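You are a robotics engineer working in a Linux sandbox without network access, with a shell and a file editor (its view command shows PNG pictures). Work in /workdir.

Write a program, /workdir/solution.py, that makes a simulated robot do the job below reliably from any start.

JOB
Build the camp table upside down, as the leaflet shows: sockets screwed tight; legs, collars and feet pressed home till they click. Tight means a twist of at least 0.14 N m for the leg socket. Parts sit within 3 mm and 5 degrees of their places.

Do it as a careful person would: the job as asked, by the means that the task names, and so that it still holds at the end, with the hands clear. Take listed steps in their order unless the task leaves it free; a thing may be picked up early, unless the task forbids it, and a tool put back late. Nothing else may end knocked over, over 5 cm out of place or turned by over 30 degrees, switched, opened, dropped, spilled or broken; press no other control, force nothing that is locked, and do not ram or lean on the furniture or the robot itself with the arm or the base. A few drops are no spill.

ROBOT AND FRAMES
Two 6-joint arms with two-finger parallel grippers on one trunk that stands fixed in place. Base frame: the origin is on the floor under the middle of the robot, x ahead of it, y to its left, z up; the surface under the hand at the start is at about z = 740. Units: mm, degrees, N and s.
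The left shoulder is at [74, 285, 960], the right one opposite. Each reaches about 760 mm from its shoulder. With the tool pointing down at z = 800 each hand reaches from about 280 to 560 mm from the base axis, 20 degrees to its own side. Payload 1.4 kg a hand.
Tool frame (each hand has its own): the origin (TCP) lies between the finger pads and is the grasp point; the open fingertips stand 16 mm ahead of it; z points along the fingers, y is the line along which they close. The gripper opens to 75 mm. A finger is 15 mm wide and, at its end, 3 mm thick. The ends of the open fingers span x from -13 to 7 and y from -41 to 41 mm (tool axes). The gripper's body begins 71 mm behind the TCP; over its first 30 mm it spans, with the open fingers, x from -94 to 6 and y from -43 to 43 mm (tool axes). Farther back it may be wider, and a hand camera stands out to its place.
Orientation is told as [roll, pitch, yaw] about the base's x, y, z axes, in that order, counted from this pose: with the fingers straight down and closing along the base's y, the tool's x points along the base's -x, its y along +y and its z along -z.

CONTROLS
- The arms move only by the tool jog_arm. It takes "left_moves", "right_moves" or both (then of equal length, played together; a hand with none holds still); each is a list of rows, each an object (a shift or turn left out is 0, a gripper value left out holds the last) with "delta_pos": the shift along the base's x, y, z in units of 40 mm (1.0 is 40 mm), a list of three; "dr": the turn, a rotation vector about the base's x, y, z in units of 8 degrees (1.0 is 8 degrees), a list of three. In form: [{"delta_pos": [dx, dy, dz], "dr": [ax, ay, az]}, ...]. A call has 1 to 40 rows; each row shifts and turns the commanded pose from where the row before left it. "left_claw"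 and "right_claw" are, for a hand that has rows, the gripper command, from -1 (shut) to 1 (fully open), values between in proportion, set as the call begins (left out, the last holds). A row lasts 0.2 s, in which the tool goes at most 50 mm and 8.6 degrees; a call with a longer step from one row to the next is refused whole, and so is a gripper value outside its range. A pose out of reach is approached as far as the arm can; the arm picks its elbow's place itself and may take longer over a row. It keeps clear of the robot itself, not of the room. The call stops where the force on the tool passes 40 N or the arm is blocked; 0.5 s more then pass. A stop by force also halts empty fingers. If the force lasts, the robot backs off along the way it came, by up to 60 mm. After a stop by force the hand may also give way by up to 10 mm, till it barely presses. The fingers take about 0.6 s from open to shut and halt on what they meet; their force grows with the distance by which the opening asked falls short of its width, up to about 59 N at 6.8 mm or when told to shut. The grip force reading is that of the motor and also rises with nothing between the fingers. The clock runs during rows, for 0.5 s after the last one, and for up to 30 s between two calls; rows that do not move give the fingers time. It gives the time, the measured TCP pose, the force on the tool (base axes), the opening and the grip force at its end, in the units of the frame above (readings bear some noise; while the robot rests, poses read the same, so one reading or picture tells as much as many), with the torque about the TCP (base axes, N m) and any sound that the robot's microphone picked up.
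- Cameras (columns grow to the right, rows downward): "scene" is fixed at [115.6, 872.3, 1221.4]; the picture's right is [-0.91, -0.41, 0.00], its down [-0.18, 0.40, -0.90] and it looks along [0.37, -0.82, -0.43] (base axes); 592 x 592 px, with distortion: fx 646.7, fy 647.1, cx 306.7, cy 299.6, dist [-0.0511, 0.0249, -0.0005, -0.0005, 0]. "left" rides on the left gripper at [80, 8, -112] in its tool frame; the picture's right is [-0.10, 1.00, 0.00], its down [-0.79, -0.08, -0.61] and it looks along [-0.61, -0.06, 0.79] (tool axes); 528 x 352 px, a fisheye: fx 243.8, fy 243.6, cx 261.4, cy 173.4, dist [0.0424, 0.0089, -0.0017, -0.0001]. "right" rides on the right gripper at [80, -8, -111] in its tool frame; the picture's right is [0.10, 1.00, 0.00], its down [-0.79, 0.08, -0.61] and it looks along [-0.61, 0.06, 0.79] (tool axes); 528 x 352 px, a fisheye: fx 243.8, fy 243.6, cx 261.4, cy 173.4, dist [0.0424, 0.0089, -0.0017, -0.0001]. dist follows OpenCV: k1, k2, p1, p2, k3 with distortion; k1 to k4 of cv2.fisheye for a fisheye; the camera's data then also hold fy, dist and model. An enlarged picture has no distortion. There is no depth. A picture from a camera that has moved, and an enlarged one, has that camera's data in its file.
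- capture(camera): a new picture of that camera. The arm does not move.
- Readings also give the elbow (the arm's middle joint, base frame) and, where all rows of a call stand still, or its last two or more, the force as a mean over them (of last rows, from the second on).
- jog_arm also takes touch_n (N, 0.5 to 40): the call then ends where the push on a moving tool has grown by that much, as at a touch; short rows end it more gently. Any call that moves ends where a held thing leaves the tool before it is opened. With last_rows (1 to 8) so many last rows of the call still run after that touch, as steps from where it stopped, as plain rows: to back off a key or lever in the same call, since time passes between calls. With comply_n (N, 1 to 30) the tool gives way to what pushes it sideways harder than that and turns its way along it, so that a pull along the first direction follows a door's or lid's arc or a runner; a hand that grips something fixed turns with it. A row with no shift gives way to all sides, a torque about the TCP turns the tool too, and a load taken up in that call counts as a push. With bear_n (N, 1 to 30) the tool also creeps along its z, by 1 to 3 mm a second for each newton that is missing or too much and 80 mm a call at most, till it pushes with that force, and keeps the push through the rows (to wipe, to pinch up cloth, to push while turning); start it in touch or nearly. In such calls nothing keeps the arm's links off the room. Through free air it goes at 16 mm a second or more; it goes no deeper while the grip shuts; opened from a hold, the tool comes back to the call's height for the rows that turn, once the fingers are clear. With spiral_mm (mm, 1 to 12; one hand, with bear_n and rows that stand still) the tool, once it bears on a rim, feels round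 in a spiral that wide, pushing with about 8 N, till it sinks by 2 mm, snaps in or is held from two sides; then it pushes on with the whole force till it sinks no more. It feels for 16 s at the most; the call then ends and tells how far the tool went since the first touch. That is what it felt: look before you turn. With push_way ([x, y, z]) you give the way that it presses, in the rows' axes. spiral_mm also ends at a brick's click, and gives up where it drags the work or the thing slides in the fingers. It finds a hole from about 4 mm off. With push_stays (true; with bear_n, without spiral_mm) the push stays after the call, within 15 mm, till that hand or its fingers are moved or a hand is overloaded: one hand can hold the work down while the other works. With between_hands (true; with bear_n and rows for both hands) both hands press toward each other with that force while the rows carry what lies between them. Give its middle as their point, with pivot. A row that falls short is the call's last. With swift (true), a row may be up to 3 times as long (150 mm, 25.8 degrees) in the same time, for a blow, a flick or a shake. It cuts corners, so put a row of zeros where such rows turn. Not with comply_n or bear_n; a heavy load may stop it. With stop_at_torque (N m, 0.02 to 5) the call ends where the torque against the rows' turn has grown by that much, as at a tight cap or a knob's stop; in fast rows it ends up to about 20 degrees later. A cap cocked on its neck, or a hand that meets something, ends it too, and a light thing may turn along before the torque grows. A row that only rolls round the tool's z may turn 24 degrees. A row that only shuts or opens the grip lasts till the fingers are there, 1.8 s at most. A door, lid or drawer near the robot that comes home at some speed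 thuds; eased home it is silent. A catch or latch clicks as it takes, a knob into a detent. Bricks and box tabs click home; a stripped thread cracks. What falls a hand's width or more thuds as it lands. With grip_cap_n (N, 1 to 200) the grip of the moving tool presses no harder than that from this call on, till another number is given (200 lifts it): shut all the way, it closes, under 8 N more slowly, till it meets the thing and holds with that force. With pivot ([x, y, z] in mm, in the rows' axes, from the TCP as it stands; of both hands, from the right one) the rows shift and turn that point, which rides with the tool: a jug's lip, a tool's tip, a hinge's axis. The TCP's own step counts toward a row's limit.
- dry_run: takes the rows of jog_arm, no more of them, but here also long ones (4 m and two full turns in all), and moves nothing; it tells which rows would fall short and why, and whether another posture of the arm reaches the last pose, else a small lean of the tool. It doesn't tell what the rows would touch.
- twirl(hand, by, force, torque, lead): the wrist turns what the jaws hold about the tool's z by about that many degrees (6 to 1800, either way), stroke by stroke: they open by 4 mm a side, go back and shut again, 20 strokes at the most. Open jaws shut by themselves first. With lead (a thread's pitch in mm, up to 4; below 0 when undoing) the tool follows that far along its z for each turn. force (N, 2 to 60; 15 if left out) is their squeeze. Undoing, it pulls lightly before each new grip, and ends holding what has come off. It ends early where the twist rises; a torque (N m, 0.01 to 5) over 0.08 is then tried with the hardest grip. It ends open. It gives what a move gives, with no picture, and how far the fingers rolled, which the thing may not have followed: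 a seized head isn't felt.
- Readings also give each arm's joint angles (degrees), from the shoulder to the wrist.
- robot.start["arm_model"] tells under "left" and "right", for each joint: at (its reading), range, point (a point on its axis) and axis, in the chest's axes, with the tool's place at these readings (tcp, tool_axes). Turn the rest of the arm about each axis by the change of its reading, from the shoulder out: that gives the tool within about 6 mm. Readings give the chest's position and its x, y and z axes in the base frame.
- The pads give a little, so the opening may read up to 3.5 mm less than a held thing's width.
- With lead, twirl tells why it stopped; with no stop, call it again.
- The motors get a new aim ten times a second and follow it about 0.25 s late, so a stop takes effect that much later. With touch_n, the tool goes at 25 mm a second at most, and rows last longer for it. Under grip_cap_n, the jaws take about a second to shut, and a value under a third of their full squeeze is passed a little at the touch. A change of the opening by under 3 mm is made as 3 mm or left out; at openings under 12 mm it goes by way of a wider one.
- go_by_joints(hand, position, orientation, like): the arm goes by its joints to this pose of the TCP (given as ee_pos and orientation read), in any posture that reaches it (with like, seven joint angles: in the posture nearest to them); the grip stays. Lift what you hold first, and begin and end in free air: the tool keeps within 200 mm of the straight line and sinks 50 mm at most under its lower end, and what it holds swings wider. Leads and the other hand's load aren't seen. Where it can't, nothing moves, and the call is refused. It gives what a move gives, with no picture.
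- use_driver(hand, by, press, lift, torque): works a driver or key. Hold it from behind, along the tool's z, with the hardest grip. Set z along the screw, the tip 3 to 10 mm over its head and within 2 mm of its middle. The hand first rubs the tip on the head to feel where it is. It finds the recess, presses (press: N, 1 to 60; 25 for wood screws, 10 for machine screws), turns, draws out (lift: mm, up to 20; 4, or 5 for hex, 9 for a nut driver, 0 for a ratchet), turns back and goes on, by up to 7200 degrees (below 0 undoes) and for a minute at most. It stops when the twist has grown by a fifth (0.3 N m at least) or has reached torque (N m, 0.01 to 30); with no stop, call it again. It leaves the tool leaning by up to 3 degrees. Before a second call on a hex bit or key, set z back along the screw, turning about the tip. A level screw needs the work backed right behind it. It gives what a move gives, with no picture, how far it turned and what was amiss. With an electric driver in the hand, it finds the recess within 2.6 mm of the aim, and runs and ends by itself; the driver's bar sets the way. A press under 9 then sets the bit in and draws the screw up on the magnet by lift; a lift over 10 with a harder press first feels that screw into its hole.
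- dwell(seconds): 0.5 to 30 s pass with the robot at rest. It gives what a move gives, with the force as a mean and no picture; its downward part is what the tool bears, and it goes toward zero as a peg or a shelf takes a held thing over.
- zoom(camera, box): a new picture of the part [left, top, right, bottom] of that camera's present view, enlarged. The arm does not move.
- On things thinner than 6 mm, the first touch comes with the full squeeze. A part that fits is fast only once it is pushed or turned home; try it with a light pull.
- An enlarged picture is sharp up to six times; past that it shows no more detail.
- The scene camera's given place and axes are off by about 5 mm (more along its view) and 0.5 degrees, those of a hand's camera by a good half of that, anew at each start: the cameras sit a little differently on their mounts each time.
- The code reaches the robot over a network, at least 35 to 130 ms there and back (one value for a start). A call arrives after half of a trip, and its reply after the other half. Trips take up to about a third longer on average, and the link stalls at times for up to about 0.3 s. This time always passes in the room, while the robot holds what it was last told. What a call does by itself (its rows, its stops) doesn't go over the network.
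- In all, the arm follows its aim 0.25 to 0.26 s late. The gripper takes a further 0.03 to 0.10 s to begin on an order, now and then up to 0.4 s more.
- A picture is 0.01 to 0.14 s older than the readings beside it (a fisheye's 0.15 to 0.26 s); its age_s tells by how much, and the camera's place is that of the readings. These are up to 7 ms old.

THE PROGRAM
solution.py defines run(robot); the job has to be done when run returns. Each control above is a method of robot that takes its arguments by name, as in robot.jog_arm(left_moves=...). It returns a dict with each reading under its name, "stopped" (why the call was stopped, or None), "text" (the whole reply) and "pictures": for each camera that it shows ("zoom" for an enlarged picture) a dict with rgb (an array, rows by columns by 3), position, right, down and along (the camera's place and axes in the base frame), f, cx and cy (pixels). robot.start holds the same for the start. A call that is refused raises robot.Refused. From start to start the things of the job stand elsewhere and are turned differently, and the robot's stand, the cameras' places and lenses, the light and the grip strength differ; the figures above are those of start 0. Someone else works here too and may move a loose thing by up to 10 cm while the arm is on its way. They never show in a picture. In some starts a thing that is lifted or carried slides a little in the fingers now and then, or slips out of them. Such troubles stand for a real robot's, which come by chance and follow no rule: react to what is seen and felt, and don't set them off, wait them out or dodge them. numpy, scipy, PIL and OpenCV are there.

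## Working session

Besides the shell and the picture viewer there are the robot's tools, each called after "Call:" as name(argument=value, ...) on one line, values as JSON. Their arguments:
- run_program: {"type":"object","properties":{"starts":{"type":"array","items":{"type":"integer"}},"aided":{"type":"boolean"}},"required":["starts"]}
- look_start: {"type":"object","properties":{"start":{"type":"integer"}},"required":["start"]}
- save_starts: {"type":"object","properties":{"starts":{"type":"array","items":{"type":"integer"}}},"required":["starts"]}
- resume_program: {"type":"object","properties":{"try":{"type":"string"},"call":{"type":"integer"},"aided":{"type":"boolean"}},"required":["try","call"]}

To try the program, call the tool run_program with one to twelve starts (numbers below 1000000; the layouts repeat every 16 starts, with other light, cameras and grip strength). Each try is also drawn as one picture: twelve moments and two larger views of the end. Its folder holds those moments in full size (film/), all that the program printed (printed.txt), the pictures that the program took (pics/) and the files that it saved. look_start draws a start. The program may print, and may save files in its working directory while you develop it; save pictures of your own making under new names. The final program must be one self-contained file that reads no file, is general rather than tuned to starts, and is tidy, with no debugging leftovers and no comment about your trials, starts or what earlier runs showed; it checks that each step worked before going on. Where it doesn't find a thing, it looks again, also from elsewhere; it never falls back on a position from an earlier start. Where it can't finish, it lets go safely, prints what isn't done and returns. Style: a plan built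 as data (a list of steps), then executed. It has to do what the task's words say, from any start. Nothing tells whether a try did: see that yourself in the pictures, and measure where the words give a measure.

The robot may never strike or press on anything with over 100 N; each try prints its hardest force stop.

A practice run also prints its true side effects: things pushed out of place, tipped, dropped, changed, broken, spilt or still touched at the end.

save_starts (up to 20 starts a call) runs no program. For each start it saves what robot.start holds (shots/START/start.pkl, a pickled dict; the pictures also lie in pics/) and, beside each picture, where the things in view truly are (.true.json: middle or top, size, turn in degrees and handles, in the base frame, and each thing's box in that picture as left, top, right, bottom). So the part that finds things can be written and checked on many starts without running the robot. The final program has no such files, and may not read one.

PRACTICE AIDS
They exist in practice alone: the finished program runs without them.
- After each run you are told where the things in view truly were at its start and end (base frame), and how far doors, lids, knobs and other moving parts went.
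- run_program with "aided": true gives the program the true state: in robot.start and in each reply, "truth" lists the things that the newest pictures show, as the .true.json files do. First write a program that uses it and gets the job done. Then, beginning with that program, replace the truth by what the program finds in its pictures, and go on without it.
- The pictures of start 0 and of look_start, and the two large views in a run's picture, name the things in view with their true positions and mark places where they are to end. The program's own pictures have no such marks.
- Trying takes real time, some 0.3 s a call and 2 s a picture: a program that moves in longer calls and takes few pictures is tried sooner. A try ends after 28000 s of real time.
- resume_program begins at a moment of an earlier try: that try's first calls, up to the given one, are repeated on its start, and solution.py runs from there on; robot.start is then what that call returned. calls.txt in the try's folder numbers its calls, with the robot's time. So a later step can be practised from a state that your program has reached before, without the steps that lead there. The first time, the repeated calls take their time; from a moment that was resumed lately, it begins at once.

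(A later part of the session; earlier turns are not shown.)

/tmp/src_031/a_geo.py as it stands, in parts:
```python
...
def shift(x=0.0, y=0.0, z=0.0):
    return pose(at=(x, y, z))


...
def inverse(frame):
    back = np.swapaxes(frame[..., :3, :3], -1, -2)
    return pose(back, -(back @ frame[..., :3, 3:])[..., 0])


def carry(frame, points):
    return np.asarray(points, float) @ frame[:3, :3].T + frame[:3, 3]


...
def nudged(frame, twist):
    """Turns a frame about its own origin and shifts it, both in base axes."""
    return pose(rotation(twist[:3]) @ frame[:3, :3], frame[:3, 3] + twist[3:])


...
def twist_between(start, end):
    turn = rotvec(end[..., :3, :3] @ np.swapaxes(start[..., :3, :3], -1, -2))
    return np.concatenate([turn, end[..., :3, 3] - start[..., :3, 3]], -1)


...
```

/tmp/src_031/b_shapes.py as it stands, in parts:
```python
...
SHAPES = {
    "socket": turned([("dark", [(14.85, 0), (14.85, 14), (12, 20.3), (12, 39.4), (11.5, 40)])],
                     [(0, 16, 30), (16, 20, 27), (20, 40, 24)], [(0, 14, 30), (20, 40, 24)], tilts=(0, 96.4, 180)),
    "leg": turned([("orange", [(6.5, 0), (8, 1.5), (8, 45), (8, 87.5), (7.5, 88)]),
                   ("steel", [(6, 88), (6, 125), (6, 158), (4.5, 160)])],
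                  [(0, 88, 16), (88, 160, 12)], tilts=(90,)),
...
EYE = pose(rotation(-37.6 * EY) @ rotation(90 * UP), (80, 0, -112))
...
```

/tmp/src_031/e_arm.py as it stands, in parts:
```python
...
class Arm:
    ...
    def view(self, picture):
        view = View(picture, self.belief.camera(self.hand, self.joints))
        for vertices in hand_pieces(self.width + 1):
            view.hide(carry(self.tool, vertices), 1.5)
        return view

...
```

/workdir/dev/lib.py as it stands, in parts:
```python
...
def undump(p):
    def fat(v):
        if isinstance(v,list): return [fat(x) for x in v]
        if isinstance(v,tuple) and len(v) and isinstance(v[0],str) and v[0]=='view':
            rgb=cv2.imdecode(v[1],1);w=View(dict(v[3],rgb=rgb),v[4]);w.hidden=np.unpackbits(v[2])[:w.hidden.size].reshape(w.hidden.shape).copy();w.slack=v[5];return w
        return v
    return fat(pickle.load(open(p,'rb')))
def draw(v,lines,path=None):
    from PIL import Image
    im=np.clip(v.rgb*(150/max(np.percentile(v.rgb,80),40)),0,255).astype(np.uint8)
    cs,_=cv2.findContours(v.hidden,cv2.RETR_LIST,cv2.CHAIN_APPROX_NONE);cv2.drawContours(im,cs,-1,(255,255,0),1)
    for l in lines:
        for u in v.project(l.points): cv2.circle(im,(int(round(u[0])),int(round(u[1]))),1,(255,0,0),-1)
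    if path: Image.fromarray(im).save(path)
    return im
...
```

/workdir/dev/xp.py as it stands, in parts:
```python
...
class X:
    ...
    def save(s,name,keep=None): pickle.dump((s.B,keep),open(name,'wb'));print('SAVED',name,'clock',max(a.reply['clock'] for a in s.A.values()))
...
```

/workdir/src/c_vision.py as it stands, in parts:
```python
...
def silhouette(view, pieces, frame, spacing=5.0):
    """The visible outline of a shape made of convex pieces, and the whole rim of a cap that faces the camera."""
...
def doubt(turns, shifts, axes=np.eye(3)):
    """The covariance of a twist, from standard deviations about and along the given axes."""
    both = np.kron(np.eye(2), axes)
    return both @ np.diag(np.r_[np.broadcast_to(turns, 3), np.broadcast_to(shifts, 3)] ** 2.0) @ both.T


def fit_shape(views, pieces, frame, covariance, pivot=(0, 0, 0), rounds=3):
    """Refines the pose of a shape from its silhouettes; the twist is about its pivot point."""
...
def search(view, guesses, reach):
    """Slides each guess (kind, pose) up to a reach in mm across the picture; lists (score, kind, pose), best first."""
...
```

```bash
cd /workdir && W=170 dev/o 031_start59 1165 1235 all | grep -v " obs " | head -120
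```

```text
[1165 2002] . press [311.3 -88.7 901.7] lag [ -3.6 4.5 -0.1 -17.9 -13.2 -18.8] F [1.4 1.1 9.8] Mz -0.01 w 20.8
[1166 2003] . press [311. -88.4 901.4] lag [ -4.8 6.1 -0.2 -24. -18.7 -24.4] F [-1.3 -0.9 12.8] Mz -0.01 w 20.8
[1167 2004] . press [311.4 -89.2 901.2] lag [ -6. 7.7 -0.1 -30.8 -23.2 -29.9] F [-1.4 -0.3 14.7] Mz -0.02 w 20.8
[1168 2006] . press [311.1 -89. 901.1] lag [ -7.3 9.5 -0.3 -37.1 -28.7 -34.9] F [-2.3 -2.8 17.5] Mz 0.03 w 20.8
[1169 2006] . press [310.8 -90.3 899. ] lag [ -8.3 10.8 -0.1 -43.3 -32.9 -37.8] F [-0.4 -0.8 20. ] Mz -0.01 w 20.8
[1170 2008] . press [309.2 -92.5 895.2] lag [ -9.2 11.9 -0.1 -48.5 -36.2 -40.5] F [-2.6 -1.2 22.6] Mz 0.01 w 20.8 heard: snap
[1170 2008] = True
[1170 2008] release right <collar right 2> [314.1 -78.1 881.1]
[1171 2009] . ease [311.1 -87.7 901.2] lag [-1.6 0.7 0.1 -2.2 -4.9 -5.5] F [-1.6 -0.2 1.2] Mz -0.03 w 20.8
[1172 2010] . grip [311.3 -88.1 901.1] lag [-1.7 0.7 0.1 -2.4 -4.6 -5.4] F [-0.8 0.5 0.7] Mz 0.0 w 35.8
[1173 2012] CHECKPOINT cp19 pics 284 cpu 315
[1173 2012] perform foot/1
[1173 2012] press foot/1
[1173 2012] deliver foot/1
[1173 2012] route foot [ 491.3 -192.3 762.6] [M(left ga50+ w23 [-7.3 0. 25.3] S[544.1 130.7 921.1]t0)] 1s
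[1173 2012] grasp <foot board None> M(left ga50+ w23 [-7.3 0. 25.3] S[544.1 130.7 921.1]t0)
[1174 2015] . grip [ 226.7 74. 1051.5] lag [ 0. 0. 0.1 0.7 -0.2 0.4] F [ 0.9 -1.4 0.5] Mz 0.04 w 35.5
[1176 2022] . follow [ 458.1 -187. 801.5] lag [ 0.3 0.1 -0.1 -1.5 0.8 -2.3] F [-2.5 5.9 0.7] Mz 0.0 w 35.5
[1177 2022] remeasure left <foot board None>
[1178 2022] refit foot [ 491.6 -189.5 762.5] tilt 0.8 q0.99 v1.0 moved [ 0. -0.2 -0.7 0.3 2.7 0. ]
[1178 2022] = True
[1181 2028] . grip [ 483. -186.4 769.6] lag [-0.7 -0.3 -0. 0.9 -1.7 6.7] F [ 1.2 -0.6 0.5] Mz 0.02 w 18.6
[1182 2030] place left <foot left None> S[544.1 130.7 921.1]t0
[1182 2030] hover left <foot left None> S[544.1 130.7 921.1]t0
[1184 2037] measure_hold left <foot left None>
[1185 2037] fit foot [538.9 127.1 973.8] tilt 0.2 q0.17 n41 moved [-0.2 0.2 0. 0. 0. -0.2]
[1188 2041] = <function Builder.hover.<locals>.above at 0x7f97f892d440>
[1189 2042] . grip [536.8 124.3 974.9] lag [ 0.1 -0.3 0.4 0.8 0.5 -0.5] F [-3.7 3.4 -1.7] Mz -0.05 w 19.0
[1190 2044] . grip [537. 124.2 975.8] lag [ 0.3 -0.3 0.5 0.6 0.5 -1.4] F [ 0.7 0.4 -0.6] Mz -0.03 w 19.4
[1190 2044] gauge left <foot left None> [<leg top 1>]
[1194 2048] fit leg [540.3 130.7 936.8] tilt 0.0 q0.72 n112 moved [ 0. -0. -0. -3.8 0.1 1.8]
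[1194 2048] fit leg [539.2 130.2 936.5] tilt 0.0 q0.56 n129 moved [ 0. 0. -0. -4.9 -0.4 1.5]
[1194 2048] fit foot [540.9 129.5 948.5] tilt 0.8 q0.22 n114 moved [-0.5 -0.6 -0. -2.3 1. -2.1]
[1194 2048] sd [ 9.5 8.9 15. 3. 4. 6.4] eyes [ 16. -284. 1.] [-113. -75. 33.]
[1197 2052] fit leg [540.3 130.7 936.8] tilt 0.0 q0.71 n112 moved [ 0. -0. -0. -3.8 0.1 1.8]
[1197 2052] fit leg [539.1 130.2 936.5] tilt 0.0 q0.56 n129 moved [ 0. 0. -0. -4.9 -0.4 1.5]
[1197 2052] fit leg [540. 132.1 935.8] tilt 0.0 q0.52 n127 moved [-0. 0. 0. -4.1 1.5 0.8]
[1197 2052] fit foot [543.1 129.4 951. ] tilt 1.0 q0.17 n118 moved [-0.6 -0.8 0. -0.1 1. 0.4]
[1197 2052] sd [11.4 8.8 15. 2.6 4.6 5.8] eyes [ 13. -284. -1.] [-116. -75. 31.] [-179. -332. 145.]
[1200 2058] fit leg [540.3 130.7 936.8] tilt 0.0 q0.71 n112 moved [ 0. -0. -0. -3.8 0.1 1.8]
[1200 2058] fit leg [539.1 130.2 936.5] tilt 0.0 q0.56 n129 moved [ 0. 0. -0. -4.9 -0.4 1.5]
[1200 2058] fit leg [540. 132.1 935.8] tilt 0.0 q0.52 n127 moved [-0. 0. 0. -4.1 1.5 0.8]
[1200 2058] fit leg [541.5 130.8 934.9] tilt 0.0 q0.56 n106 moved [-0. 0. 0. -2.6 0.2 -0.1]
[1200 2058] fit foot [543.3 129. 948.9] tilt 1.0 q0.19 n169 moved [-0.9 -0.1 -0. 0.1 0.6 -1.9]
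[1200 2058] sd [10.3 8.9 15. 2.6 4. 5. ] eyes [ 13. -284. 1.] [-116. -74. 33.] [-179. -331. 147.] [-287. -177. -54.]
[1203 2064] fit leg [540.3 130.7 936.8] tilt 0.0 q0.71 n112 moved [ 0. -0. -0. -3.8 0.1 1.8]
[1203 2064] fit leg [539.1 130.2 936.5] tilt 0.0 q0.56 n129 moved [ 0. 0. -0. -4.9 -0.4 1.5]
[1203 2064] fit leg [540. 132.1 935.8] tilt 0.0 q0.52 n127 moved [-0. 0. 0. -4.1 1.5 0.8]
[1203 2064] fit leg [541.5 130.8 934.9] tilt 0.0 q0.56 n106 moved [-0. 0. 0. -2.6 0.2 -0.1]
[1203 2064] fit leg [539.5 129.7 936.7] tilt 0.0 q0.63 n106 moved [ 0. 0. 0. -4.6 -0.9 1.7]
[1203 2064] fit foot [543.6 123.6 952.4] tilt 1.5 q0.21 n192 moved [ 0.2 -1.7 -0. 0.4 -4.7 1.6]
[1203 2064] sd [ 8.7 6.9 15. 2.3 3.3 4.5] eyes [ 13. -278. -3.] [-116. -69. 30.] [-180. -326. 144.] [-287. -172. -58.] [-158. -292. -59.]
[1203 2064] = [[3. 0.]
[1204 2067] seek [538. 126.2 960.2] [[544.1 130.6 935. ]] 6 [[3. 0.]
[1205 2068] . seek [537.9 126.5 954.2] lag [-0.3 -0. -0.2 0.1 -0.3 2.6] F [-2.3 1.8 0.1] Mz -0.01 w 21.4
[1206 2069] . seek [538.7 126.8 952.6] lag [-0.2 0.1 -0.3 -0.7 -0.6 0.7] F [-3.6 3.3 0.5] Mz 0.05 w 21.6
[1206 2069] = True
[1206 2069] lower [538. 126.2 946.2] -1
[1208 2072] = 3.98
[1208 2072] = [538. 126.2 946.2]
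[1209 2073] . grip [541.7 126.9 950.1] lag [-0.1 1.6 -0.6 -3.5 -0.7 -8.2] F [-0.1 0.1 4.2] Mz 0.0 w 21.1
[1209 2073] press [538. 126.2 946.2] 14.00
[1210 2074] . press [539.7 125.8 950.2] lag [ 0.7 3.5 -0.8 -8.1 1.2 -14.4] F [0.3 0.8 1.2] Mz 0.01 w 21.1
[1211 2076] . press [539.4 125.6 949. ] lag [ 1.4 5.8 -1.1 -14.8 2.4 -26.9] F [ 1.2 -1.6 6.2] Mz -0.02 w 21.1
[1212 2077] . press [539. 125.3 947.5] lag [ 2.1 8.5 -1.6 -21.9 4. -40. ] F [ 0.5 -1.2 9.1] Mz -0.03 w 21.1
[1213 2078] . press [537.5 125.2 945.8] lag [ 2.4 11.2 -1.9 -28.4 5.6 -52.6] F [-1.8 1.2 9. ] Mz -0.02 w 21.1
[1214 2079] . press [538.8 126.6 942.4] lag [ 2.9 14.1 -2.4 -38.3 6.1 -63.4] F [ 1.2 0.9 11.1] Mz -0.01 w 21.1
[1215 2080] . press [540.6 131. 929.3] lag [ 3.4 16.3 -3.6 -49.5 4. -65.4] F [4.2 1.9 9.6] Mz 0.04 w 21.0
[1216 2081] . ease [544.6 135.3 935.5] lag [-0.1 1.4 -1. -4.1 -4.4 -6.4] F [ 3. -2.9 0.2] Mz 0.04 w 20.8
[1218 2084] . press [541. 132.3 928.1] lag [ 2.5 13.1 -3.1 -39.6 0.4 -52. ] F [6.1 0.2 9. ] Mz 0.01 w 21.0
[1219 2085] . ease [544.9 135.3 933.1] lag [-0.1 1.3 -0.8 -3.9 -3.1 -5.2] F [-0.1 1.5 -0.6] Mz 0.04 w 21.0
[1221 2088] . press [531.8 134.5 917.7] lag [ 2.4 10.5 -2.5 -31.3 -1.8 -44.9] F [4. 2.1 6.4] Mz 0.02 w 21.0
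[1222 2089] . ease [534.6 137. 918.7] lag [ 0. 0.7 -0.2 -2.8 -2.5 -1.2] F [ 4.6 -3.2 -0.3] Mz 0.04 w 21.0
[1224 2091] . press [518. 132.8 890.9] lag [ 0.9 5.7 -1. -18.2 0.2 -22.9] F [2. 1. 4.7] Mz -0.04 w 21.0
[1224 2091] = False
[1224 2091] release left <foot left 1> [544.1 130.6 921. ]
[1225 2092] . ease [521.9 134.7 894.4] lag [ 0.1 1. -0.4 -3.9 -1.8 -3.7] F [-0.8 0.8 -0.2] Mz 0.05 w 21.0
[1226 2094] . grip [521.1 135.1 892.4] lag [ 0.1 1. -0.2 -3.2 -2.3 -1.8] F [-0.3 0.6 -0.8] Mz 0.02 w 37.0
[1227 2095] SETBACK the foot didn't click
[1227 2095] FAILED _perform2 foot/1 the foot didn't click
[1227 2095] recover
[1227 2095] CHECKPOINT cp20 pics 297 cpu 324
[1227 2095] perform foot/0
[1227 2095] press foot/0
[1227 2095] deliver foot/0
[1227 2095] route foot [ 480. -316.1 762.5] [M(right ga20+ w23 [-3.2 0. 27.2] S[ 478.7 -121.1 921. ]t0)] 2s
[1227 2095] grasp <foot board None> M(right ga20+ w23 [-3.2 0. 27.2] S[ 478.7 -121.1 921. ]t0)
[1228 2098] . grip [431.3 -63.6 962.3] lag [-0. -0.1 0. 0.3 0.7 0.9] F [-0.1 0.1 0. ] Mz -0.01 w 35.8
[1231 2107] remeasure right <foot board None>
[1232 2107] refit foot [ 480. -316.7 762.5] tilt 1.1 q0.92 v1.0 moved [-0.3 -0.4 1.5 -0.1 -0.7 0.1]
[1232 2107] = True
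```

```bash
cd /workdir && cat > /tmp/mh.py <<'E'
import re,glob,collections
import numpy as np
R=collections.defaultdict(list);low=[]
for f in sorted(glob.glob('runs/03[01]_*/out.txt')):
    L=open(f).read().split('\n')
    for i,l in enumerate(L):
        if 'measure_hold' in l and 'fit' in L[i+1]:
            m=re.search(r'\[(\d+) .*fit (\D+?) \[.* q([\d.]+) n(\d+) moved \[(.*)\]',L[i+1])
            if not m: continue
            q=float(m[3]);R[m[2]].append(q)
            if q<0.45: low.append((f[5:-8],m[1],m[2],q,m[4],re.sub(' +',' ',m[5])))
for k,v in R.items(): print(k,len(v),np.percentile(v,[1,5,10,25,50,75]).round(2))
for x in low: print(*x)
E
python /tmp/mh.py | head -90
```

```text
socket 141 [0.69 0.72 0.76 0.84 0.93 0.97]
leg 68 [0.66 0.7  0.74 0.79 0.87 0.91]
long brace 39 [0.33 0.51 0.59 0.68 0.75 0.81]
short brace 32 [0.54 0.61 0.61 0.69 0.75 0.77]
collar 68 [0.58 0.66 0.73 0.78 0.87 0.92]
foot 79 [0.27 0.59 0.64 0.7  0.77 0.8 ]
030_start51 963 long brace 0.25 117  0. -0.8 -0.1 -0.1 0.2 -0.9
030_start52 246 socket 0.31 92 -1.6 -0.5 -0. 0.4 0. 3.3
031_start56 1155 foot 0.35 54  0.2 -0.1 0. 0. 0.3 1.1
031_start56 1164 foot 0.3 55  0.8 -1.9 0. 0. 0.2 -1.1
031_start59 1185 foot 0.17 41 -0.2 0.2 0. 0. 0. -0.2
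```

```bash
cd /workdir && cat > /tmp/mh2.py <<'E'
exec(open('/workdir/dev/lib.py').read())
import time
from PIL import Image
cases=[('030_start51',963),('030_start52',246),('031_start56',1155),('031_start56',1164),('031_start59',1185)]
ims=[]
for run,n in cases:
    f=glob.glob(f'runs/{run}/dump/{n:04d}_*measure_hold*')[0]
    views,kind,frame,cov,pivot=undump(f);view=views[0];shape=SHAPES[kind]
    tool=view.frame@inverse(EYE)
    t=time.process_time()
    at=carry(frame,pivot)
    fits=[]
    for swing in (0,-20,20,-40,40):
      for dx,dz in ((0,0),):
        g=nudged(frame@shift(*pivot),np.r_[swing*tool[:3,1],0,0,0])@shift(*-np.array(pivot))
        c=doubt([1,8,1],[5,0.5,5],tool[:3,:3])
        ft=fit_shape([view],shape.pieces,g,c,pivot,4);fits.append(ft)
        tw=twist_between(frame@shift(*shape.middle),ft.frame@shift(*shape.middle))
        print(run,n,kind,swing,f'q{ft.quality:.2f}',len(ft.matched),tw[:3]@tool[:3,:3],tw[3:]@tool[:3,:3])
    b=max(fits,key=lambda f:f.quality);print(time.process_time()-t)
    im=draw(view,[silhouette(view,shape.pieces,b.frame)]);ims.append(cv2.resize(im,(380,380)))
Image.fromarray(np.hstack(ims)).save('/tmp/a.png')
E
OMP_NUM_THREADS=1 python /tmp/mh2.py
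```

```text
030_start51 963 long brace 0 q0.60 137 [  1.17 -16.28  -0.48] [-1.78 -1.32 -0.47]
030_start51 963 long brace -20 q0.58 137 [  0.81 -17.81  -0.43] [-5.42 -0.98 -4.07]
030_start51 963 long brace 20 q0.67 111 [ 0.84 10.68 -0.15] [-6.83 -1.02 -8.57]
030_start51 963 long brace -40 q0.50 105 [  0.57 -38.66  -0.28] [-5.87 -0.68 -5.41]
030_start51 963 long brace 40 q0.24 198 [-0.18 46.89 -1.35] [ 9.97 -0.06  0.51]
0.3630381519999999
030_start52 246 socket 0 q0.45 100 [2.41 3.49 1.52] [ 7.44 -2.51 -1.33]
030_start52 246 socket -20 q0.25 95 [ 1.41 -5.58  0.9 ] [ 2.26 -1.14  1.76]
030_start52 246 socket 20 q0.22 95 [ 0.64 15.5   0.22] [ 3.88 -1.03  0.14]
030_start52 246 socket -40 q0.29 88 [  0.03 -41.78  -0.14] [-4.69 -0.74 -7.47]
030_start52 246 socket 40 q0.23 120 [ 0.9  37.76  0.18] [13.19 -1.65  2.33]
0.23390942599999986
031_start56 1155 foot 0 q0.63 70 [ 1.1  -1.33 -0.73] [ 2.88 -0.76  8.19]
031_start56 1155 foot -20 q0.59 64 [  0.73 -21.4   -0.47] [-4.85 -0.    6.83]
031_start56 1155 foot 20 q0.57 71 [-0.84 -1.37  0.21] [2.83 1.11 7.98]
031_start56 1155 foot -40 q0.58 60 [ -0.05 -53.06  -0.01] [-11.12   0.15   2.35]
031_start56 1155 foot 40 q0.52 60 [ 0.76 38.72 -0.81] [ 7.35 -1.1   1.68]
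0.18706346099999993
031_start56 1164 foot 0 q0.43 66 [ 0.39 -2.22 -0.08] [ 4.96 -0.69  2.74]
031_start56 1164 foot -20 q0.43 46 [  0.47 -13.4   -0.26] [-5.92 -0.45 -1.19]
031_start56 1164 foot 20 q0.70 54 [ 0.27 14.49  0.02] [ 5.29 -0.61  5.56]
031_start56 1164 foot -40 q0.46 60 [ -0.21 -37.98  -0.01] [-6.57  0.23  0.11]
031_start56 1164 foot 40 q0.58 54 [ 0.99 41.23 -1.27] [ 8.17 -1.23 -1.29]
0.17928277000000037
031_start59 1185 foot 0 q0.93 27 [-0.01 -1.33 -0.03] [-8.94  0.05 -2.87]
031_start59 1185 foot -20 q0.96 27 [-0.09 -3.78  0.05] [-10.86   0.15  -0.06]
031_start59 1185 foot 20 q0.85 27 [-0.1   5.19  0.06] [-6.9   0.06 -4.64]
031_start59 1185 foot -40 q0.39 61 [  0.65 -37.99  -0.2 ] [-9.19 -0.51  6.  ]
031_start59 1185 foot 40 q0.39 53 [ 0.26 43.15 -0.22] [ 3.6  -0.35 -9.72]
0.17703340999999995
```

View /tmp/a.png

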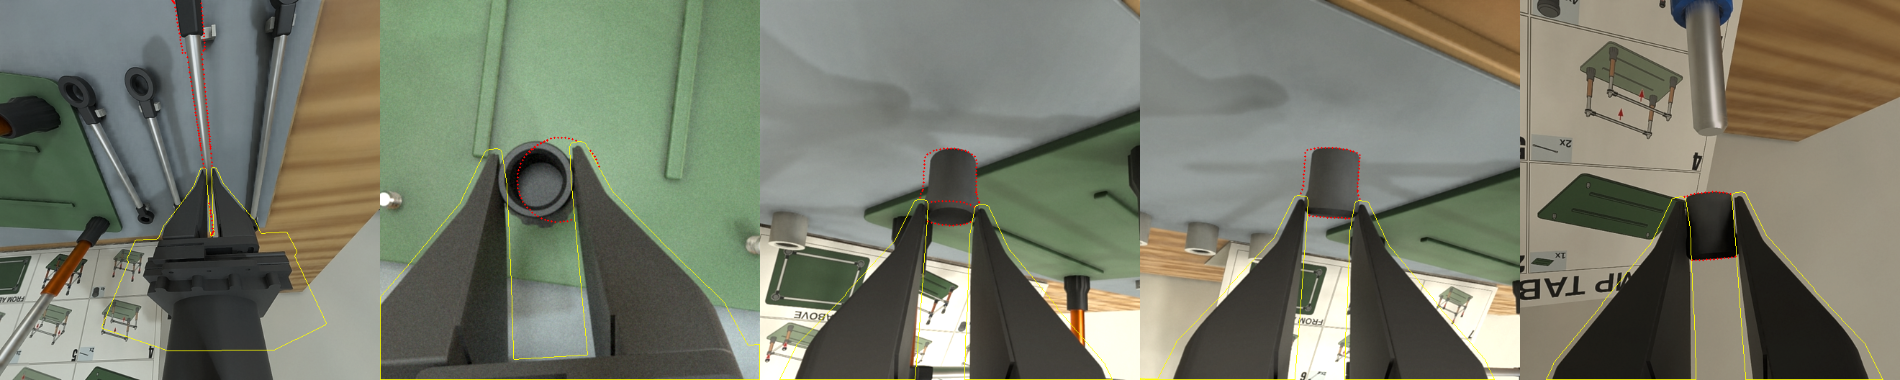

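```bash
cd /workdir && cat > /tmp/pr.py <<'E'
import re,glob,collections
import numpy as np
V=lambda s:np.array([float(x) for x in s.split()])
R=collections.defaultdict(list);blind=0;gauges=0
for f in sorted(glob.glob('runs/03[01]_*/out.txt')+glob.glob('runs/028_*/out.txt')):
    L=open(f).read().split('\n');kind=None
    for i,l in enumerate(L):
        if m:=re.search(r'perform (\D+)/',l): kind=m[1]
        if ' gauge ' in l: gauges+=1
        if '= [[3. 0.]' in l: print('blind',f,l[:14],kind)
        if m:=re.search(r'^\[(\d+).*\] +press \[(.*)\] ([\d.]+)$',l):
            seat=V(m[2]);P=[];j=i+1
            while ' = ' not in L[j] and 'SETBACK' not in L[j]:
                if (mm:=re.search(r'\. press \[(.*?)\]',L[j])): P.append((V(mm[1])-seat,'snap' in L[j]))
                j+=1
            ok='True' in L[j]
            pre=[p for p,s in P if not s]
            if not pre: continue
            pre=np.array(pre);R[kind,ok].append((pre[:,2].min(),np.hypot(*pre[:,:2].T).max(),len(P),f[5:-8],m[1]))
print(gauges)
for k,v in R.items():
    a=np.array([x[:3] for x in v]);print(k,len(v),'low',np.percentile(a[:,0],[0,2,10,50]).round(1),'side',np.percentile(a[:,1],[50,90,98,100]).round(1),'n',np.percentile(a[:,2],[50,90,100]))
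    if not k[1]:
        for x in v: print('   ',*x)
    else:
        for x in v:
            if x[0]<-9 or x[1]>7: print('  ok',*x)
E
python /tmp/pr.py
```

```text
blind runs/030_start46/out.txt [876 1660]     long brace
blind runs/031_start56/out.txt [1230 2008]    foot
blind runs/031_start56/out.txt [1264 2045]    foot
blind runs/031_start59/out.txt [1203 2064]    foot
blind runs/031_start59/out.txt [1258 2142]    foot
blind runs/031_start59/out.txt [1289 2179]    foot
blind runs/031_start59/out.txt [1325 2222]    foot
blind runs/031_start64/out.txt [363 862]      socket
667
('leg', True) 68 low [-4.6 -4.2 -3.5 -2.1] side [2.2 3.6 4.3 4.5] n [5. 6. 6.]
('collar', True) 62 low [-8.3 -6.7 -5.3 -3.9] side [2.8 4.2 5.4 6.8] n [7. 8. 8.]
('foot', True) 55 low [-13.9  -6.1  -5.4  -3.7] side [2.1 3.1 3.4 3.7] n [ 6.  6. 12.]
  ok -13.900000000000091 2.4186773244895825 12 030_start45 1280
('foot', False) 2 low [-55.3 -54.3 -50.4 -30.8] side [12.4 19.3 20.7 21.1] n [8.  8.8 9. ]
    -6.2999999999999545 3.687817782917178 7 030_start55 1270
    -55.30000000000007 21.06086417980041 9 031_start59 1209
('collar', False) 1 low [-3.4 -3.4 -3.4 -3.4] side [7.6 7.6 7.6 7.6] n [9. 9. 9.]
    -3.400000000000091 7.602631123499307 9 031_start62 982
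```

```bash
cd /workdir && W=200 dev/o 031_start57 1185 1232 all | grep -v -e " obs " -e "fit leg" -e " sd " | head -70
```

```text
[1185 2048] . seek [492.9 245. 956.8] lag [ 0.8 1.6 0.5 -4.5 4.7 -8.5] F [ 2.7 -0.1 0.7] Mz -0.03 w 20.1
[1186 2049] . seek [492.4 248. 949.5] lag [ 0.7 2.1 0.5 -7. 3. -4.7] F [ 2.6 -1.1 1.2] Mz 0.01 w 22.2
[1187 2050] . seek [492.5 246.2 949.4] lag [ 0.4 0.1 0.2 -0.7 1.9 -0.9] F [ 1.3 0.5 -0.1] Mz -0.03 w 22.2
[1187 2050] = True
[1187 2050] lower [492.3 244.6 945.2] -1
[1188 2052] = -0.72
[1188 2052] = [492.3 244.6 945.2]
[1189 2053] . grip [493.1 244.7 944.5] lag [ 0.1 0.4 -0.1 -0.8 -0.1 -1.3] F [0.6 0.7 1.4] Mz 0.01 w 21.6
[1189 2053] press [492.3 244.6 945.2] 14.00
[1190 2054] . press [493. 244.6 943.3] lag [ 1. 2.7 0.5 -7.5 2.8 -11.2] F [-1. 0.5 2.8] Mz -0.01 w 21.6
[1191 2055] . press [492.8 245.1 942.1] lag [ 1.9 5.2 0.8 -14.6 5. -23.1] F [-1. -0.5 6.5] Mz 0.0 w 21.6
[1192 2056] . press [492.4 245.4 941. ] lag [ 2.7 7.8 1.3 -22. 7.4 -34.6] F [ 0. -0.2 8.1] Mz 0.01 w 21.6
[1193 2057] . press [491.9 245.2 940.3] lag [ 3.6 10.3 1.7 -29.9 10.3 -45.9] F [ 0.2 0. 10.1] Mz 0.02 w 21.6
[1194 2058] . press [491.4 245.8 938.4] lag [ 4.7 12.7 1.9 -38.1 12.4 -55.3] F [ 0.3 0.2 13.7] Mz 0.01 w 21.6 heard: snap
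[1194 2058] = True
[1194 2058] release left <foot left 1> [497.8 235.3 922.8]
[1195 2060] . ease [492.8 244. 943.5] lag [ 0.7 0.6 -0.1 -1.4 1.9 -5.3] F [ 1.8 -0.3 1.1] Mz -0.05 w 21.3
[1196 2061] . grip [493.1 243.7 943. ] lag [ 0.7 0.6 -0.2 -1.7 2.2 -4.8] F [ 0.8 0.6 -0.8] Mz 0.0 w 37.5
[1197 2063] CHECKPOINT cp18 pics 303 cpu 302
[1197 2063] perform foot/0
[1197 2063] press foot/0
[1197 2063] deliver foot/0
[1197 2063] route foot [ 391.8 -233.8 763.8] [M(right ga90+ w23 [-9.5 0. 18.3] S[472.3 -23.5 922.8]t0)] 1s
[1197 2063] grasp <foot board None> M(right ga90+ w23 [-9.5 0. 18.3] S[472.3 -23.5 922.8]t0)
[1198 2065] . grip [ 407.2 144.6 1047.7] lag [ 0.1 -0. -0. 0.3 -0.4 1.1] F [-0.8 -0.1 0.2] Mz -0.03 w 36.3
[1201 2074] remeasure right <foot board None>
[1202 2074] refit foot [ 389.8 -236. 763.8] tilt 85.3 q0.52 v1.0 moved [ 0. -0.1 12.6 -2.1 -2.2 0. ]
[1202 2074] = False
[1202 2074] confirm right <foot board None>
[1203 2074] remeasure right <foot board None>
[1204 2074] refit foot [ 389.6 -236. 763.8] tilt 85.5 q0.52 v1.0 moved [-0. 0.1 13.4 -2.2 -2.2 -0. ]
[1204 2074] = False
[1206 2079] remeasure right <foot board None>
[1207 2079] refit foot [ 388.9 -238.5 763.9] tilt 86.2 q0.37 v1.0 moved [-0.1 0.8 5.6 -2.9 -4.7 0.1]
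[1207 2079] = False
[1209 2082] remeasure right <foot board None>
[1210 2082] refit foot [ 388.3 -238.6 763.9] tilt 85.6 q0.41 v1.0 moved [ 0. 0.2 -13.7 -3.5 -4.9 0. ]
[1210 2082] = False
[1210 2082] SETBACK a foot isn't where it should be
[1210 2082] FAILED _perform2 foot/0 a foot isn't where it should be
[1210 2082] recover
[1210 2082] survey {'socket': 4, 'leg': 4, 'long brace': 2, 'short brace': 2, 'collar': 4, 'foot': 4}
[1212 2087] inspect right view [] []
[1213 2087] identify [ 511. -194.2 756.9] ['socket', 'foot'] -> foot [ 486.6 -171.7 763.9] tilt 85 q0.71
[1214 2087] identify [ 507.8 -305.6 756.9] ['socket', 'foot'] -> foot [ 549.9 -289.7 752.9] tilt 86 q0.73
[1216 2095] inspect right view [] []
[1217 2095] identify [ 383.7 -236.6 756.9] ['socket', 'foot'] -> foot [ 388.3 -234.8 764.4] tilt 1 q0.97
[1217 2095] CHECKPOINT cp19 pics 316 cpu 316
[1217 2095] perform foot/3
[1217 2095] press foot/3
[1217 2095] deliver foot/3
[1217 2095] route foot [ 388.3 -234.8 764.4] [M(left ga50+ w23 [-7.3 0. 25.3] S[327.7 253.3 922.9]t0)] 1s
[1217 2095] grasp <foot board None> M(left ga50+ w23 [-7.3 0. 25.3] S[327.7 253.3 922.9]t0)
[1218 2099] . grip [ 303.2 302.7 1225.4] lag [ 0. 0. 0.1 0.1 0.3 -0.4] F [-0.4 -0.7 -0.2] Mz -0.01 w 37.5
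[1221 2108] remeasure left <foot board None>
[1222 2108] refit foot [ 388.3 -234.8 764.3] tilt 0.7 q0.98 v1.0 moved [-0.4 0.4 -0.3 0.1 -0. -0. ]
[1222 2108] = True
[1226 2115] . grip [ 384.2 -229.3 778. ] lag [ 0. 0. -0.1 -0.1 0. 0. ] F [ 0.8 -0.9 0.1] Mz -0.03 w 20.4
[1227 2117] place left <foot left None> S[327.7 253.3 922.9]t0
[1227 2117] hover left <foot left None> S[327.7 253.3 922.9]t0
[1229 2125] measure_hold left <foot left None>
[1230 2125] fit foot [321.5 257.5 978.4] tilt 0.5 q0.80 n41 moved [-0.3 -0.1 -0. -0.2 -0.2 1.9]
[1231 2127] = <function Builder.hover.<locals>.above at 0x7f1d63186980>
[1232 2128] . grip [325.1 259.6 974.4] lag [0. 0. 0. 0. 0. 0.] F [-0.8 0.4 -1.1] Mz -0.03 w 20.4
```

```bash
cd /workdir && W=190 dev/o 031_start56 1143 1200 all | grep -v -e " obs " -e "fit leg" -e " sd " | head -60; W=190 dev/o 031_start57 570 592 all | grep -v -e " obs " | head -30
```

```text
[1144 1907] remeasure right <foot board None>
[1145 1907] refit foot [ 678.3 -242.7 750.1] tilt 0.7 q0.86 v0.9 moved [ 0.1 0.1 0.4 1.3 -1.4 -0. ]
[1145 1907] = True
[1151 1915] . grip [ 672.1 -244.7 763.9] lag [ 0.4 -0.3 -0.2 2.1 0.2 2.4] F [-1.2 0.3 0.1] Mz 0.01 w 19.7
[1152 1918] place right <foot right None> S[ 410.5 -143.1 749.6]t0
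[1152 1918] hover right <foot right None> S[ 410.5 -143.1 749.6]t0
[1154 1921] measure_hold right <foot right None>
[1155 1921] fit foot [ 406.4 -143.5 811.2] tilt 0.6 q0.35 n54 moved [ 0.2 -0.1 0. 0. 0.3 1.1]
[1158 1925] . settle [ 412.1 -143. 785.9] lag [-0.4 1.2 -0. -4.1 -2.1 -3. ] F [ 0.1 -0.4 7. ] Mz 0.0 w 19.0
[1159 1926] SETBACK something is in the right hand's way
[1159 1926] FAILED _perform2 foot/3 something is in the right hand's way
[1159 1926] recover
[1159 1926] free_hand right
[1160 1927] . ease [ 413.3 -143.9 786.3] lag [0. 0. 0. 0. 0.1 0.1] F [ 0.4 -0.3 -0.8] Mz 0.03 w 19.0
[1161 1928] put_away right <foot right None>
[1161 1928] place right <foot right None> S[ 384.8 -195.2 749.6]t0
[1161 1928] hover right <foot right None> S[ 384.8 -195.2 749.6]t0
[1163 1930] measure_hold right <foot right None>
[1164 1930] fit foot [ 379.9 -195.8 809. ] tilt 2.3 q0.30 n55 moved [ 0.8 -1.9 0. 0. 0.2 -1.1]
[1169 1936] SETBACK something is in the right hand's way
[1169 1936] FAILED g right something is in the right hand's way
[1169 1936] free_hand right
[1170 1937] . ease [ 387. -195.2 785.5] lag [0. 0. 0. 0. 0.1 0. ] F [ 0.1 -0.5 -1.1] Mz -0.01 w 19.0
[1171 1939] put_away right <foot right None>
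[1171 1939] place right <foot right None> S[ 385.1 -247.2 749.6]t0
[1171 1939] hover right <foot right None> S[ 385.1 -247.2 749.6]t0
[1173 1940] measure_hold right <foot right None>
[1174 1940] fit foot [ 380.6 -248.2 806.7] tilt 4.3 q0.65 n52 moved [-0.7 4.1 -0. 0.6 0.2 -4.4]
[1175 1942] = <function Builder.hover.<locals>.above at 0x7fd059570220>
[1175 1942] lower [ 379.9 -248.6 781.6] -1
[1178 1946] = -0.25
[1178 1946] = [ 379.9 -248.6 781.6]
[1178 1946] release right <foot right None> [ 385.1 -247.2 749.6]
[1179 1947] . ease [ 389.6 -247. 783.1] lag [-0.1 0.3 -0.1 -1.1 -0.8 -1.7] F [-0.3 0. -1.2] Mz -0.01 w 19.0
[1180 1948] . grip [ 390. -247.5 783.3] lag [-0.3 0.4 -0.1 -1.5 -0.4 -1.9] F [ 1. -0.2 -0.5] Mz -0.02 w 37.0
[1181 1950] CHECKPOINT cp19 pics 283 cpu 281
[1181 1950] perform foot/2
[1181 1950] press foot/2
[1181 1950] deliver foot/2
[1181 1950] route foot [ 385.1 -247.2 760.9] [M(right ga20+ w23 [-3.2 0. 27.2] S[377.6 -53.7 919.6]t0)] 1s
[1181 1950] grasp <foot board None> M(right ga20+ w23 [-3.2 0. 27.2] S[377.6 -53.7 919.6]t0)
[1182 1952] . grip [ 364.8 -252.5 808.1] lag [ 0.3 -0.2 -0.1 0.4 0.6 0.8] F [-0.1 0.4 -1.3] Mz 0.0 w 37.0
[1184 1954] remeasure right <foot board None>
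[1185 1954] refit foot [ 393.7 -246.4 761. ] tilt 0.4 q0.61 v1.0 moved [-0.1 -0.4 0.1 8.6 0.8 0.1]
[1185 1954] = True
[1188 1960] . grip [ 393.9 -248.3 776.9] lag [ 0. 0.4 0. -2.6 0.2 0.1] F [ 0.7 -0.4 0.4] Mz 0.01 w 19.4
[1189 1961] place right <foot right None> S[377.6 -53.7 919.6]t0
[1189 1961] hover right <foot right None> S[377.6 -53.7 919.6]t0
[1191 1965] measure_hold right <foot right None>
[1192 1965] fit foot [369.3 -54.3 972.8] tilt 6.5 q0.71 n67 moved [ 4.1 -5. -0. -0.2 0.4 -1.7]
[1193 1966] = <function Builder.hover.<locals>.above at 0x7fd0595719e0>
[1194 1968] . grip [373.7 -58.9 976.1] lag [ 0. 0. 0. -0.1 0. -0.1] F [-1.3 -1. -0.9] Mz 0.0 w 19.4
[1195 1969] . grip [373.7 -58.9 976.1] lag [ 0. 0. 0. -0.1 0. -0.1] F [-1. -0.5 -1.4] Mz 0.01 w 19.4
[1195 1969] gauge right <foot right None> [<leg top 2>]
[1199 1973] fit foot [374.1 -57.4 948.5] tilt 1.6 q0.63 n118 moved [ 1.8 -0.1 0.1 -1.5 -0.1 1.3]
[1199 1973] = [[0. 0. ]
[1200 1975] seek [374.5 -56.6 961.3] [[374.7 -55.7 933.6]] 6 [[0. 0. ]
[570 1145] . tighten [316. 275.1 798.1] lag [ 0.6 0.4 -0.7 -2.7 -0.3 -1.1] F [ 0. -0.4 -0.4] Mz 0.02 w 23.4
[572 1146] . tighten [317. 275.3 798. ] lag [ 0.3 0.7 -0.4 -3.7 -0.4 -1.1] F [0.4 2. 1. ] Mz -0.04 w 22.8
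[574 1148] . tighten [317.3 275.4 798.1] lag [ 0.1 0.7 -1.5 -4.4 -0.8 -1.2] F [-0.9 1.8 -0.3] Mz 0.18 w 22.5
[576 1149] . tighten [317.4 275. 798.4] lag [-0.1 0.5 -1.5 -3.2 -1.1 0.3] F [ 0.2 0.5 -2.7] Mz 0.22 w 22.5
[577 1150] . grip [317.2 274.7 798.5] lag [ 0.2 0.5 -0.4 -2.9 -0.7 0.2] F [ 0.1 0.8 -0.2] Mz 0.03 w 44.4
[577 1150] = False
[579 1156] . grip [314.8 274. 801. ] lag [ 0.1 0.1 -0.3 -1.1 -0.2 -0.6] F [ 1.7 -0.3 0.4] Mz 0.05 w 24.0
[580 1162] . twist [324. 281.7 803.9] lag [0. 0. 0. 0. 0. 0.] F [ 0. -0.4 0.9] Mz 0.01 w 0.0 stopped in row 25 (left hand): the held thing left the tool; the commanded pose is now the measur
[581 1163] . grip [323.8 281.5 803.7] lag [0. 0. 0. 0.2 0.3 0.2] F [ 0.1 0.1 -0.1] Mz 0.02 w 44.4
[583 1169] . screw [310.9 267.9 797.2] lag [-0.6 0.8 0.1 1.5 3.6 1.3] F [ 1.1 -0.6 -0.8] Mz -0.01 w 44.4
[583 1169] tighten left <function Builder.screw.<locals>.tools at 0x7f1d652125c0>
[586 1173] . grip [314.1 273.4 798.5] lag [-0.1 0. 0. -1. -1.5 0. ] F [-0.5 0.3 0.4] Mz -0.02 w 0.0
[586 1173] SETBACK the left fingers didn't close on the part as they should
[586 1173] FAILED _perform2 socket/3 the left fingers didn't close on the part as they should
[586 1173] recover
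[586 1173] free_hand left
[587 1174] . ease [312.8 274.2 798.6] lag [-0.2 -0.4 -0. 1.3 -0.9 0. ] F [-1.3 -0.5 -1. ] Mz 0.0 w 0.0
[588 1176] . grip [312.8 274.6 798.5] lag [-0.5 -0.4 0.2 1.3 -1.2 0.1] F [ 0. -0.5 -0.2] Mz -0.01 w 44.4
[589 1178] CHECKPOINT cp04 pics 179 cpu 202
[589 1178] perform socket/3
[589 1178] screw socket/3
[589 1178] confirm left <socket top 3>
[590 1178] remeasure left <socket top 3>
[591 1178] refit socket [303.6 267.8 791.7] tilt 0.1 q0.14 v1.0 moved [-0.1 -0.1 0. -0.4 0.2 12.3]
[591 1178] = False
```

```bash
cd /workdir && W=190 dev/o 031_start62 972 1020 all | grep -v -e " obs " -e "fit leg" -e " sd " | head -60; W=190 dev/o 031_start67 62 78 all | grep -v -e " obs " | head -30
```

```text
[972 2015] . seek [465.4 -81.4 941.3] lag [-0.2 0.7 0.1 -0.8 -0.9 -3.2] F [ 0.2 -0.9 0.8] Mz -0.01 w 19.6
[973 2016] . seek [465.4 -81.1 939. ] lag [-0.4 0.9 -0. -2.2 -2.1 -4.4] F [0.6 1.2 0.1] Mz -0.01 w 19.6
[974 2018] . seek [466.7 -81.7 937.3] lag [ 0.3 -0.1 0.2 -0.8 0.2 0.8] F [-0.3 0.6 2.9] Mz 0.0 w 19.6
[974 2018] = True
[974 2018] lower [466. -81.5 891.2] -1
[982 2029] = 2.01
[982 2029] = [466. -81.5 891.2]
[982 2029] press [466. -81.5 891.2] 54.00
[983 2030] . press [465.9 -80. 893.3] lag [ -2.3 4.1 0.1 -10. -7.6 -21.5] F [2.2 0.1 0.9] Mz 0.0 w 19.6
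[984 2032] . press [465.5 -80. 891.7] lag [ -4.6 7.7 0.1 -20.8 -14.5 -40.2] F [ 0.2 -0.6 4.9] Mz 0.02 w 19.6
[985 2033] . press [465.7 -80.9 890.6] lag [ -6.9 11.4 0.3 -33.4 -21.2 -59.9] F [ 0.5 -1.1 7.6] Mz 0.02 w 19.6
[986 2034] . press [464.8 -81.7 888.3] lag [ -9.1 14.9 0.5 -46. -28.7 -76.9] F [-0.3 -0.1 11.1] Mz -0.05 w 19.6
[987 2036] . ease [466.9 -79.4 894.5] lag [-0.2 1. 0.3 -2.1 -2.3 -6.3] F [-0.3 -1.3 -1.1] Mz 0.07 w 19.6
[989 2039] . press [464. -82.6 890. ] lag [ -7.4 12. 0.6 -34.6 -21.2 -69.1] F [-1.8 -0.9 10.2] Mz -0.04 w 19.6
[990 2040] . ease [465.8 -82.4 894. ] lag [-0.2 0.6 0.3 -1.8 -0.2 -4. ] F [-2.1 -0.8 -0.7] Mz 0.03 w 19.6
[992 2043] . press [466.4 -82.1 889.1] lag [ -8.1 13.1 0.4 -37.1 -21.8 -72.1] F [-4.6 -1.6 12. ] Mz 0.02 w 19.6
[993 2045] . ease [467.9 -81.8 893.6] lag [-0.3 0.8 0.4 -1.5 -0.2 -4.5] F [-1.3 -1.1 -0.4] Mz -0.02 w 19.6
[995 2048] . press [473.2 -80.2 888.1] lag [ -8.4 14.5 0.8 -43.9 -23.7 -76.8] F [-4.2 -1.2 13.7] Mz -0.01 w 19.6
[996 2049] . ease [474.8 -80.3 893.5] lag [-0.5 0.8 0.3 -1.7 0.1 -5.5] F [-0.1 -0.2 -0.5] Mz 0.0 w 19.6
[998 2052] . press [473.6 -81.3 887.8] lag [ -8.6 14.8 1.2 -44.4 -22.6 -76.6] F [-4.9 -3.2 12.9] Mz -0.06 w 19.6
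[999 2054] . ease [475.4 -81.8 893.8] lag [-0.6 0.7 0.5 -1.8 0.5 -6. ] F [-2. -0.3 1.5] Mz -0.03 w 19.6
[1001 2057] . press [467.9 -80.3 888.4] lag [ -8.5 14. 1.7 -38.7 -23.7 -77. ] F [-2.1 -2.7 12. ] Mz 0.01 w 19.6
[1001 2057] = False
[1001 2057] release right <collar right 0> [474.1 -79.2 882.1]
[1002 2059] . ease [469.4 -80.1 893.4] lag [-0.6 0.6 1.2 -1.5 -0.2 -5. ] F [ 0.2 -1.5 1.5] Mz 0.05 w 19.6
[1003 2060] . grip [469.5 -80. 893.7] lag [-0.6 0.6 1. -1.6 -0.3 -5.3] F [ 0.2 -0.3 0.1] Mz -0.01 w 36.6
[1004 2062] SETBACK the collar didn't click
[1004 2062] FAILED _perform2 collar/0 the collar didn't click
[1004 2062] recover
[1004 2062] CHECKPOINT cp14 pics 256 cpu 260
[1004 2062] perform collar/3
[1004 2062] press collar/3
[1004 2062] deliver collar/3
[1004 2062] route collar [ 371.8 -277.7 758.1] [M(left ga50+ w22 [-7.3 0. 18.2] S[326.5 194.2 882.1]t0)] 1s
[1004 2062] grasp <collar board None> M(left ga50+ w22 [-7.3 0. 18.2] S[326.5 194.2 882.1]t0)
[1005 2065] . grip [ 473.2 59.9 1000.7] lag [ 0. -0.1 -0.1 0.1 -0.7 1. ] F [0.9 0.5 0.3] Mz 0.0 w 36.4
[1008 2078] remeasure left <collar board None>
[1009 2078] refit collar [ 372.2 -278.6 758.2] tilt 0.6 q0.92 v0.9 moved [-0.4 -0.2 1.1 0.4 -0.9 0.1]
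[1009 2078] = True
[1012 2084] . grip [ 367.1 -273.7 770.3] lag [-0.1 -0.1 0. -0.7 0.9 0.3] F [-0.4 1.2 -0.8] Mz 0.01 w 20.6
[1013 2086] place left <collar left None> S[326.5 194.2 882.1]t0
[1013 2086] hover left <collar left None> S[326.5 194.2 882.1]t0
[1015 2093] measure_hold left <collar left None>
[1016 2093] fit collar [322.8 200.7 970. ] tilt 0.4 q0.88 n35 moved [-0.1 -0.1 -0. -0.1 -0. 0.9]
[1017 2096] = <function Builder.hover.<locals>.above at 0x7f579c3151c0>
[1017 2096] gauge left <collar left None> [<leg top 3>]
[62 106] inspect right view [Sighting(kind='foot', fit=Fit(frame=array([[ 1. , 0. , -0. , 520.7],
[63 106] identify [ 630.7 -402.9 754.6] ['socket', 'foot'] -> foot [ 613.8 -379.7 761.6] tilt 85 q0.86
[64 106] identify [ 529.1 -339.6 754.6] ['socket', 'foot'] -> foot [ 552.5 -330.6 762. ] tilt 180 q0.66
[66 114] inspect right view [Sighting(kind='foot', fit=Fit(frame=array([[ 1. , 0. , -0. , 520.7],
[67 114] identify [ 302.7 -130.8 754.8] ['collar'] -> collar [ 303. -124.6 745.8] tilt 0 q1.00
[68 114] identify [ 311.5 -428. 754.8] ['socket', 'foot'] -> socket [ 307. -440.8 754. ] tilt 97 q0.97
[68 114] fetch_early [socket/1 socket/0 socket/2 socket/3 leg/1 leg/0]
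[68 114] CHECKPOINT cp00 pics 49 cpu 112
[68 114] perform socket/1
[68 114] screw socket/1
[68 114] deliver socket/1
[68 114] route socket [ 313.6 -230.7 753.9] [M(right ga100- w24 [ 9.4 0. 35.6] S[ 401.4 -255. 767.2]t96) M(right ga60+ w24 [-8.2 0. 39.1] S[570.3 137.3 756.8]t0)] 3s
[68 114] shift_aside <socket board None> M(right ga100- w24 [ 9.4 0. 35.6] S[ 401.4 -255. 767.2]t96)
[68 114] grasp <socket board None> M(right ga100- w24 [ 9.4 0. 35.6] S[ 401.4 -255. 767.2]t96)
[69 146] . grip [ 385.1 -326.3 842.4] lag [-0.1 -0.1 0. 0.1 0.3 0. ] F [-1.3 0.6 -0.7] Mz -0.01 w 38.0
[71 150] remeasure right <socket board None>
[72 150] refit socket [ 313.2 -230.9 754.5] tilt 96.3 q0.92 v1.0 moved [ 0. 0. 1.5 -0.3 -0.4 -0. ]
[72 150] = True
[74 153] . slide [ 312.5 -245.4 768.2] lag [ 0. 0.1 -0.1 -1.3 -1.8 -6.1] F [-0.7 -0.1 7.8] Mz 0.01 w 38.0
[75 154] . settle [ 312.5 -245.6 768.2] lag [ 0.1 -0. -0. 0. 0.2 0. ] F [-1.9 0.6 6.9] Mz 0.0 w 38.0
[75 154] SETBACK something is in the right hand's way
[75 154] FAILED _perform2 socket/1 something is in the right hand's way
[75 154] recover
[75 154] free_hand right
[76 155] . ease [ 312.5 -245.6 768.2] lag [0. 0. 0. 0. 0. 0.] F [-2.1 0.1 7.2] Mz 0.05 w 38.0
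[77 156] . grip [ 312.5 -245.6 768.1] lag [0. 0. 0. 0. 0. 0.1] F [-0.6 -0.1 6.8] Mz 0.0 w 38.0
[78 157] CHECKPOINT cp01 pics 51 cpu 116
[78 157] perform socket/0
[78 157] screw socket/0
[78 157] deliver socket/0
```

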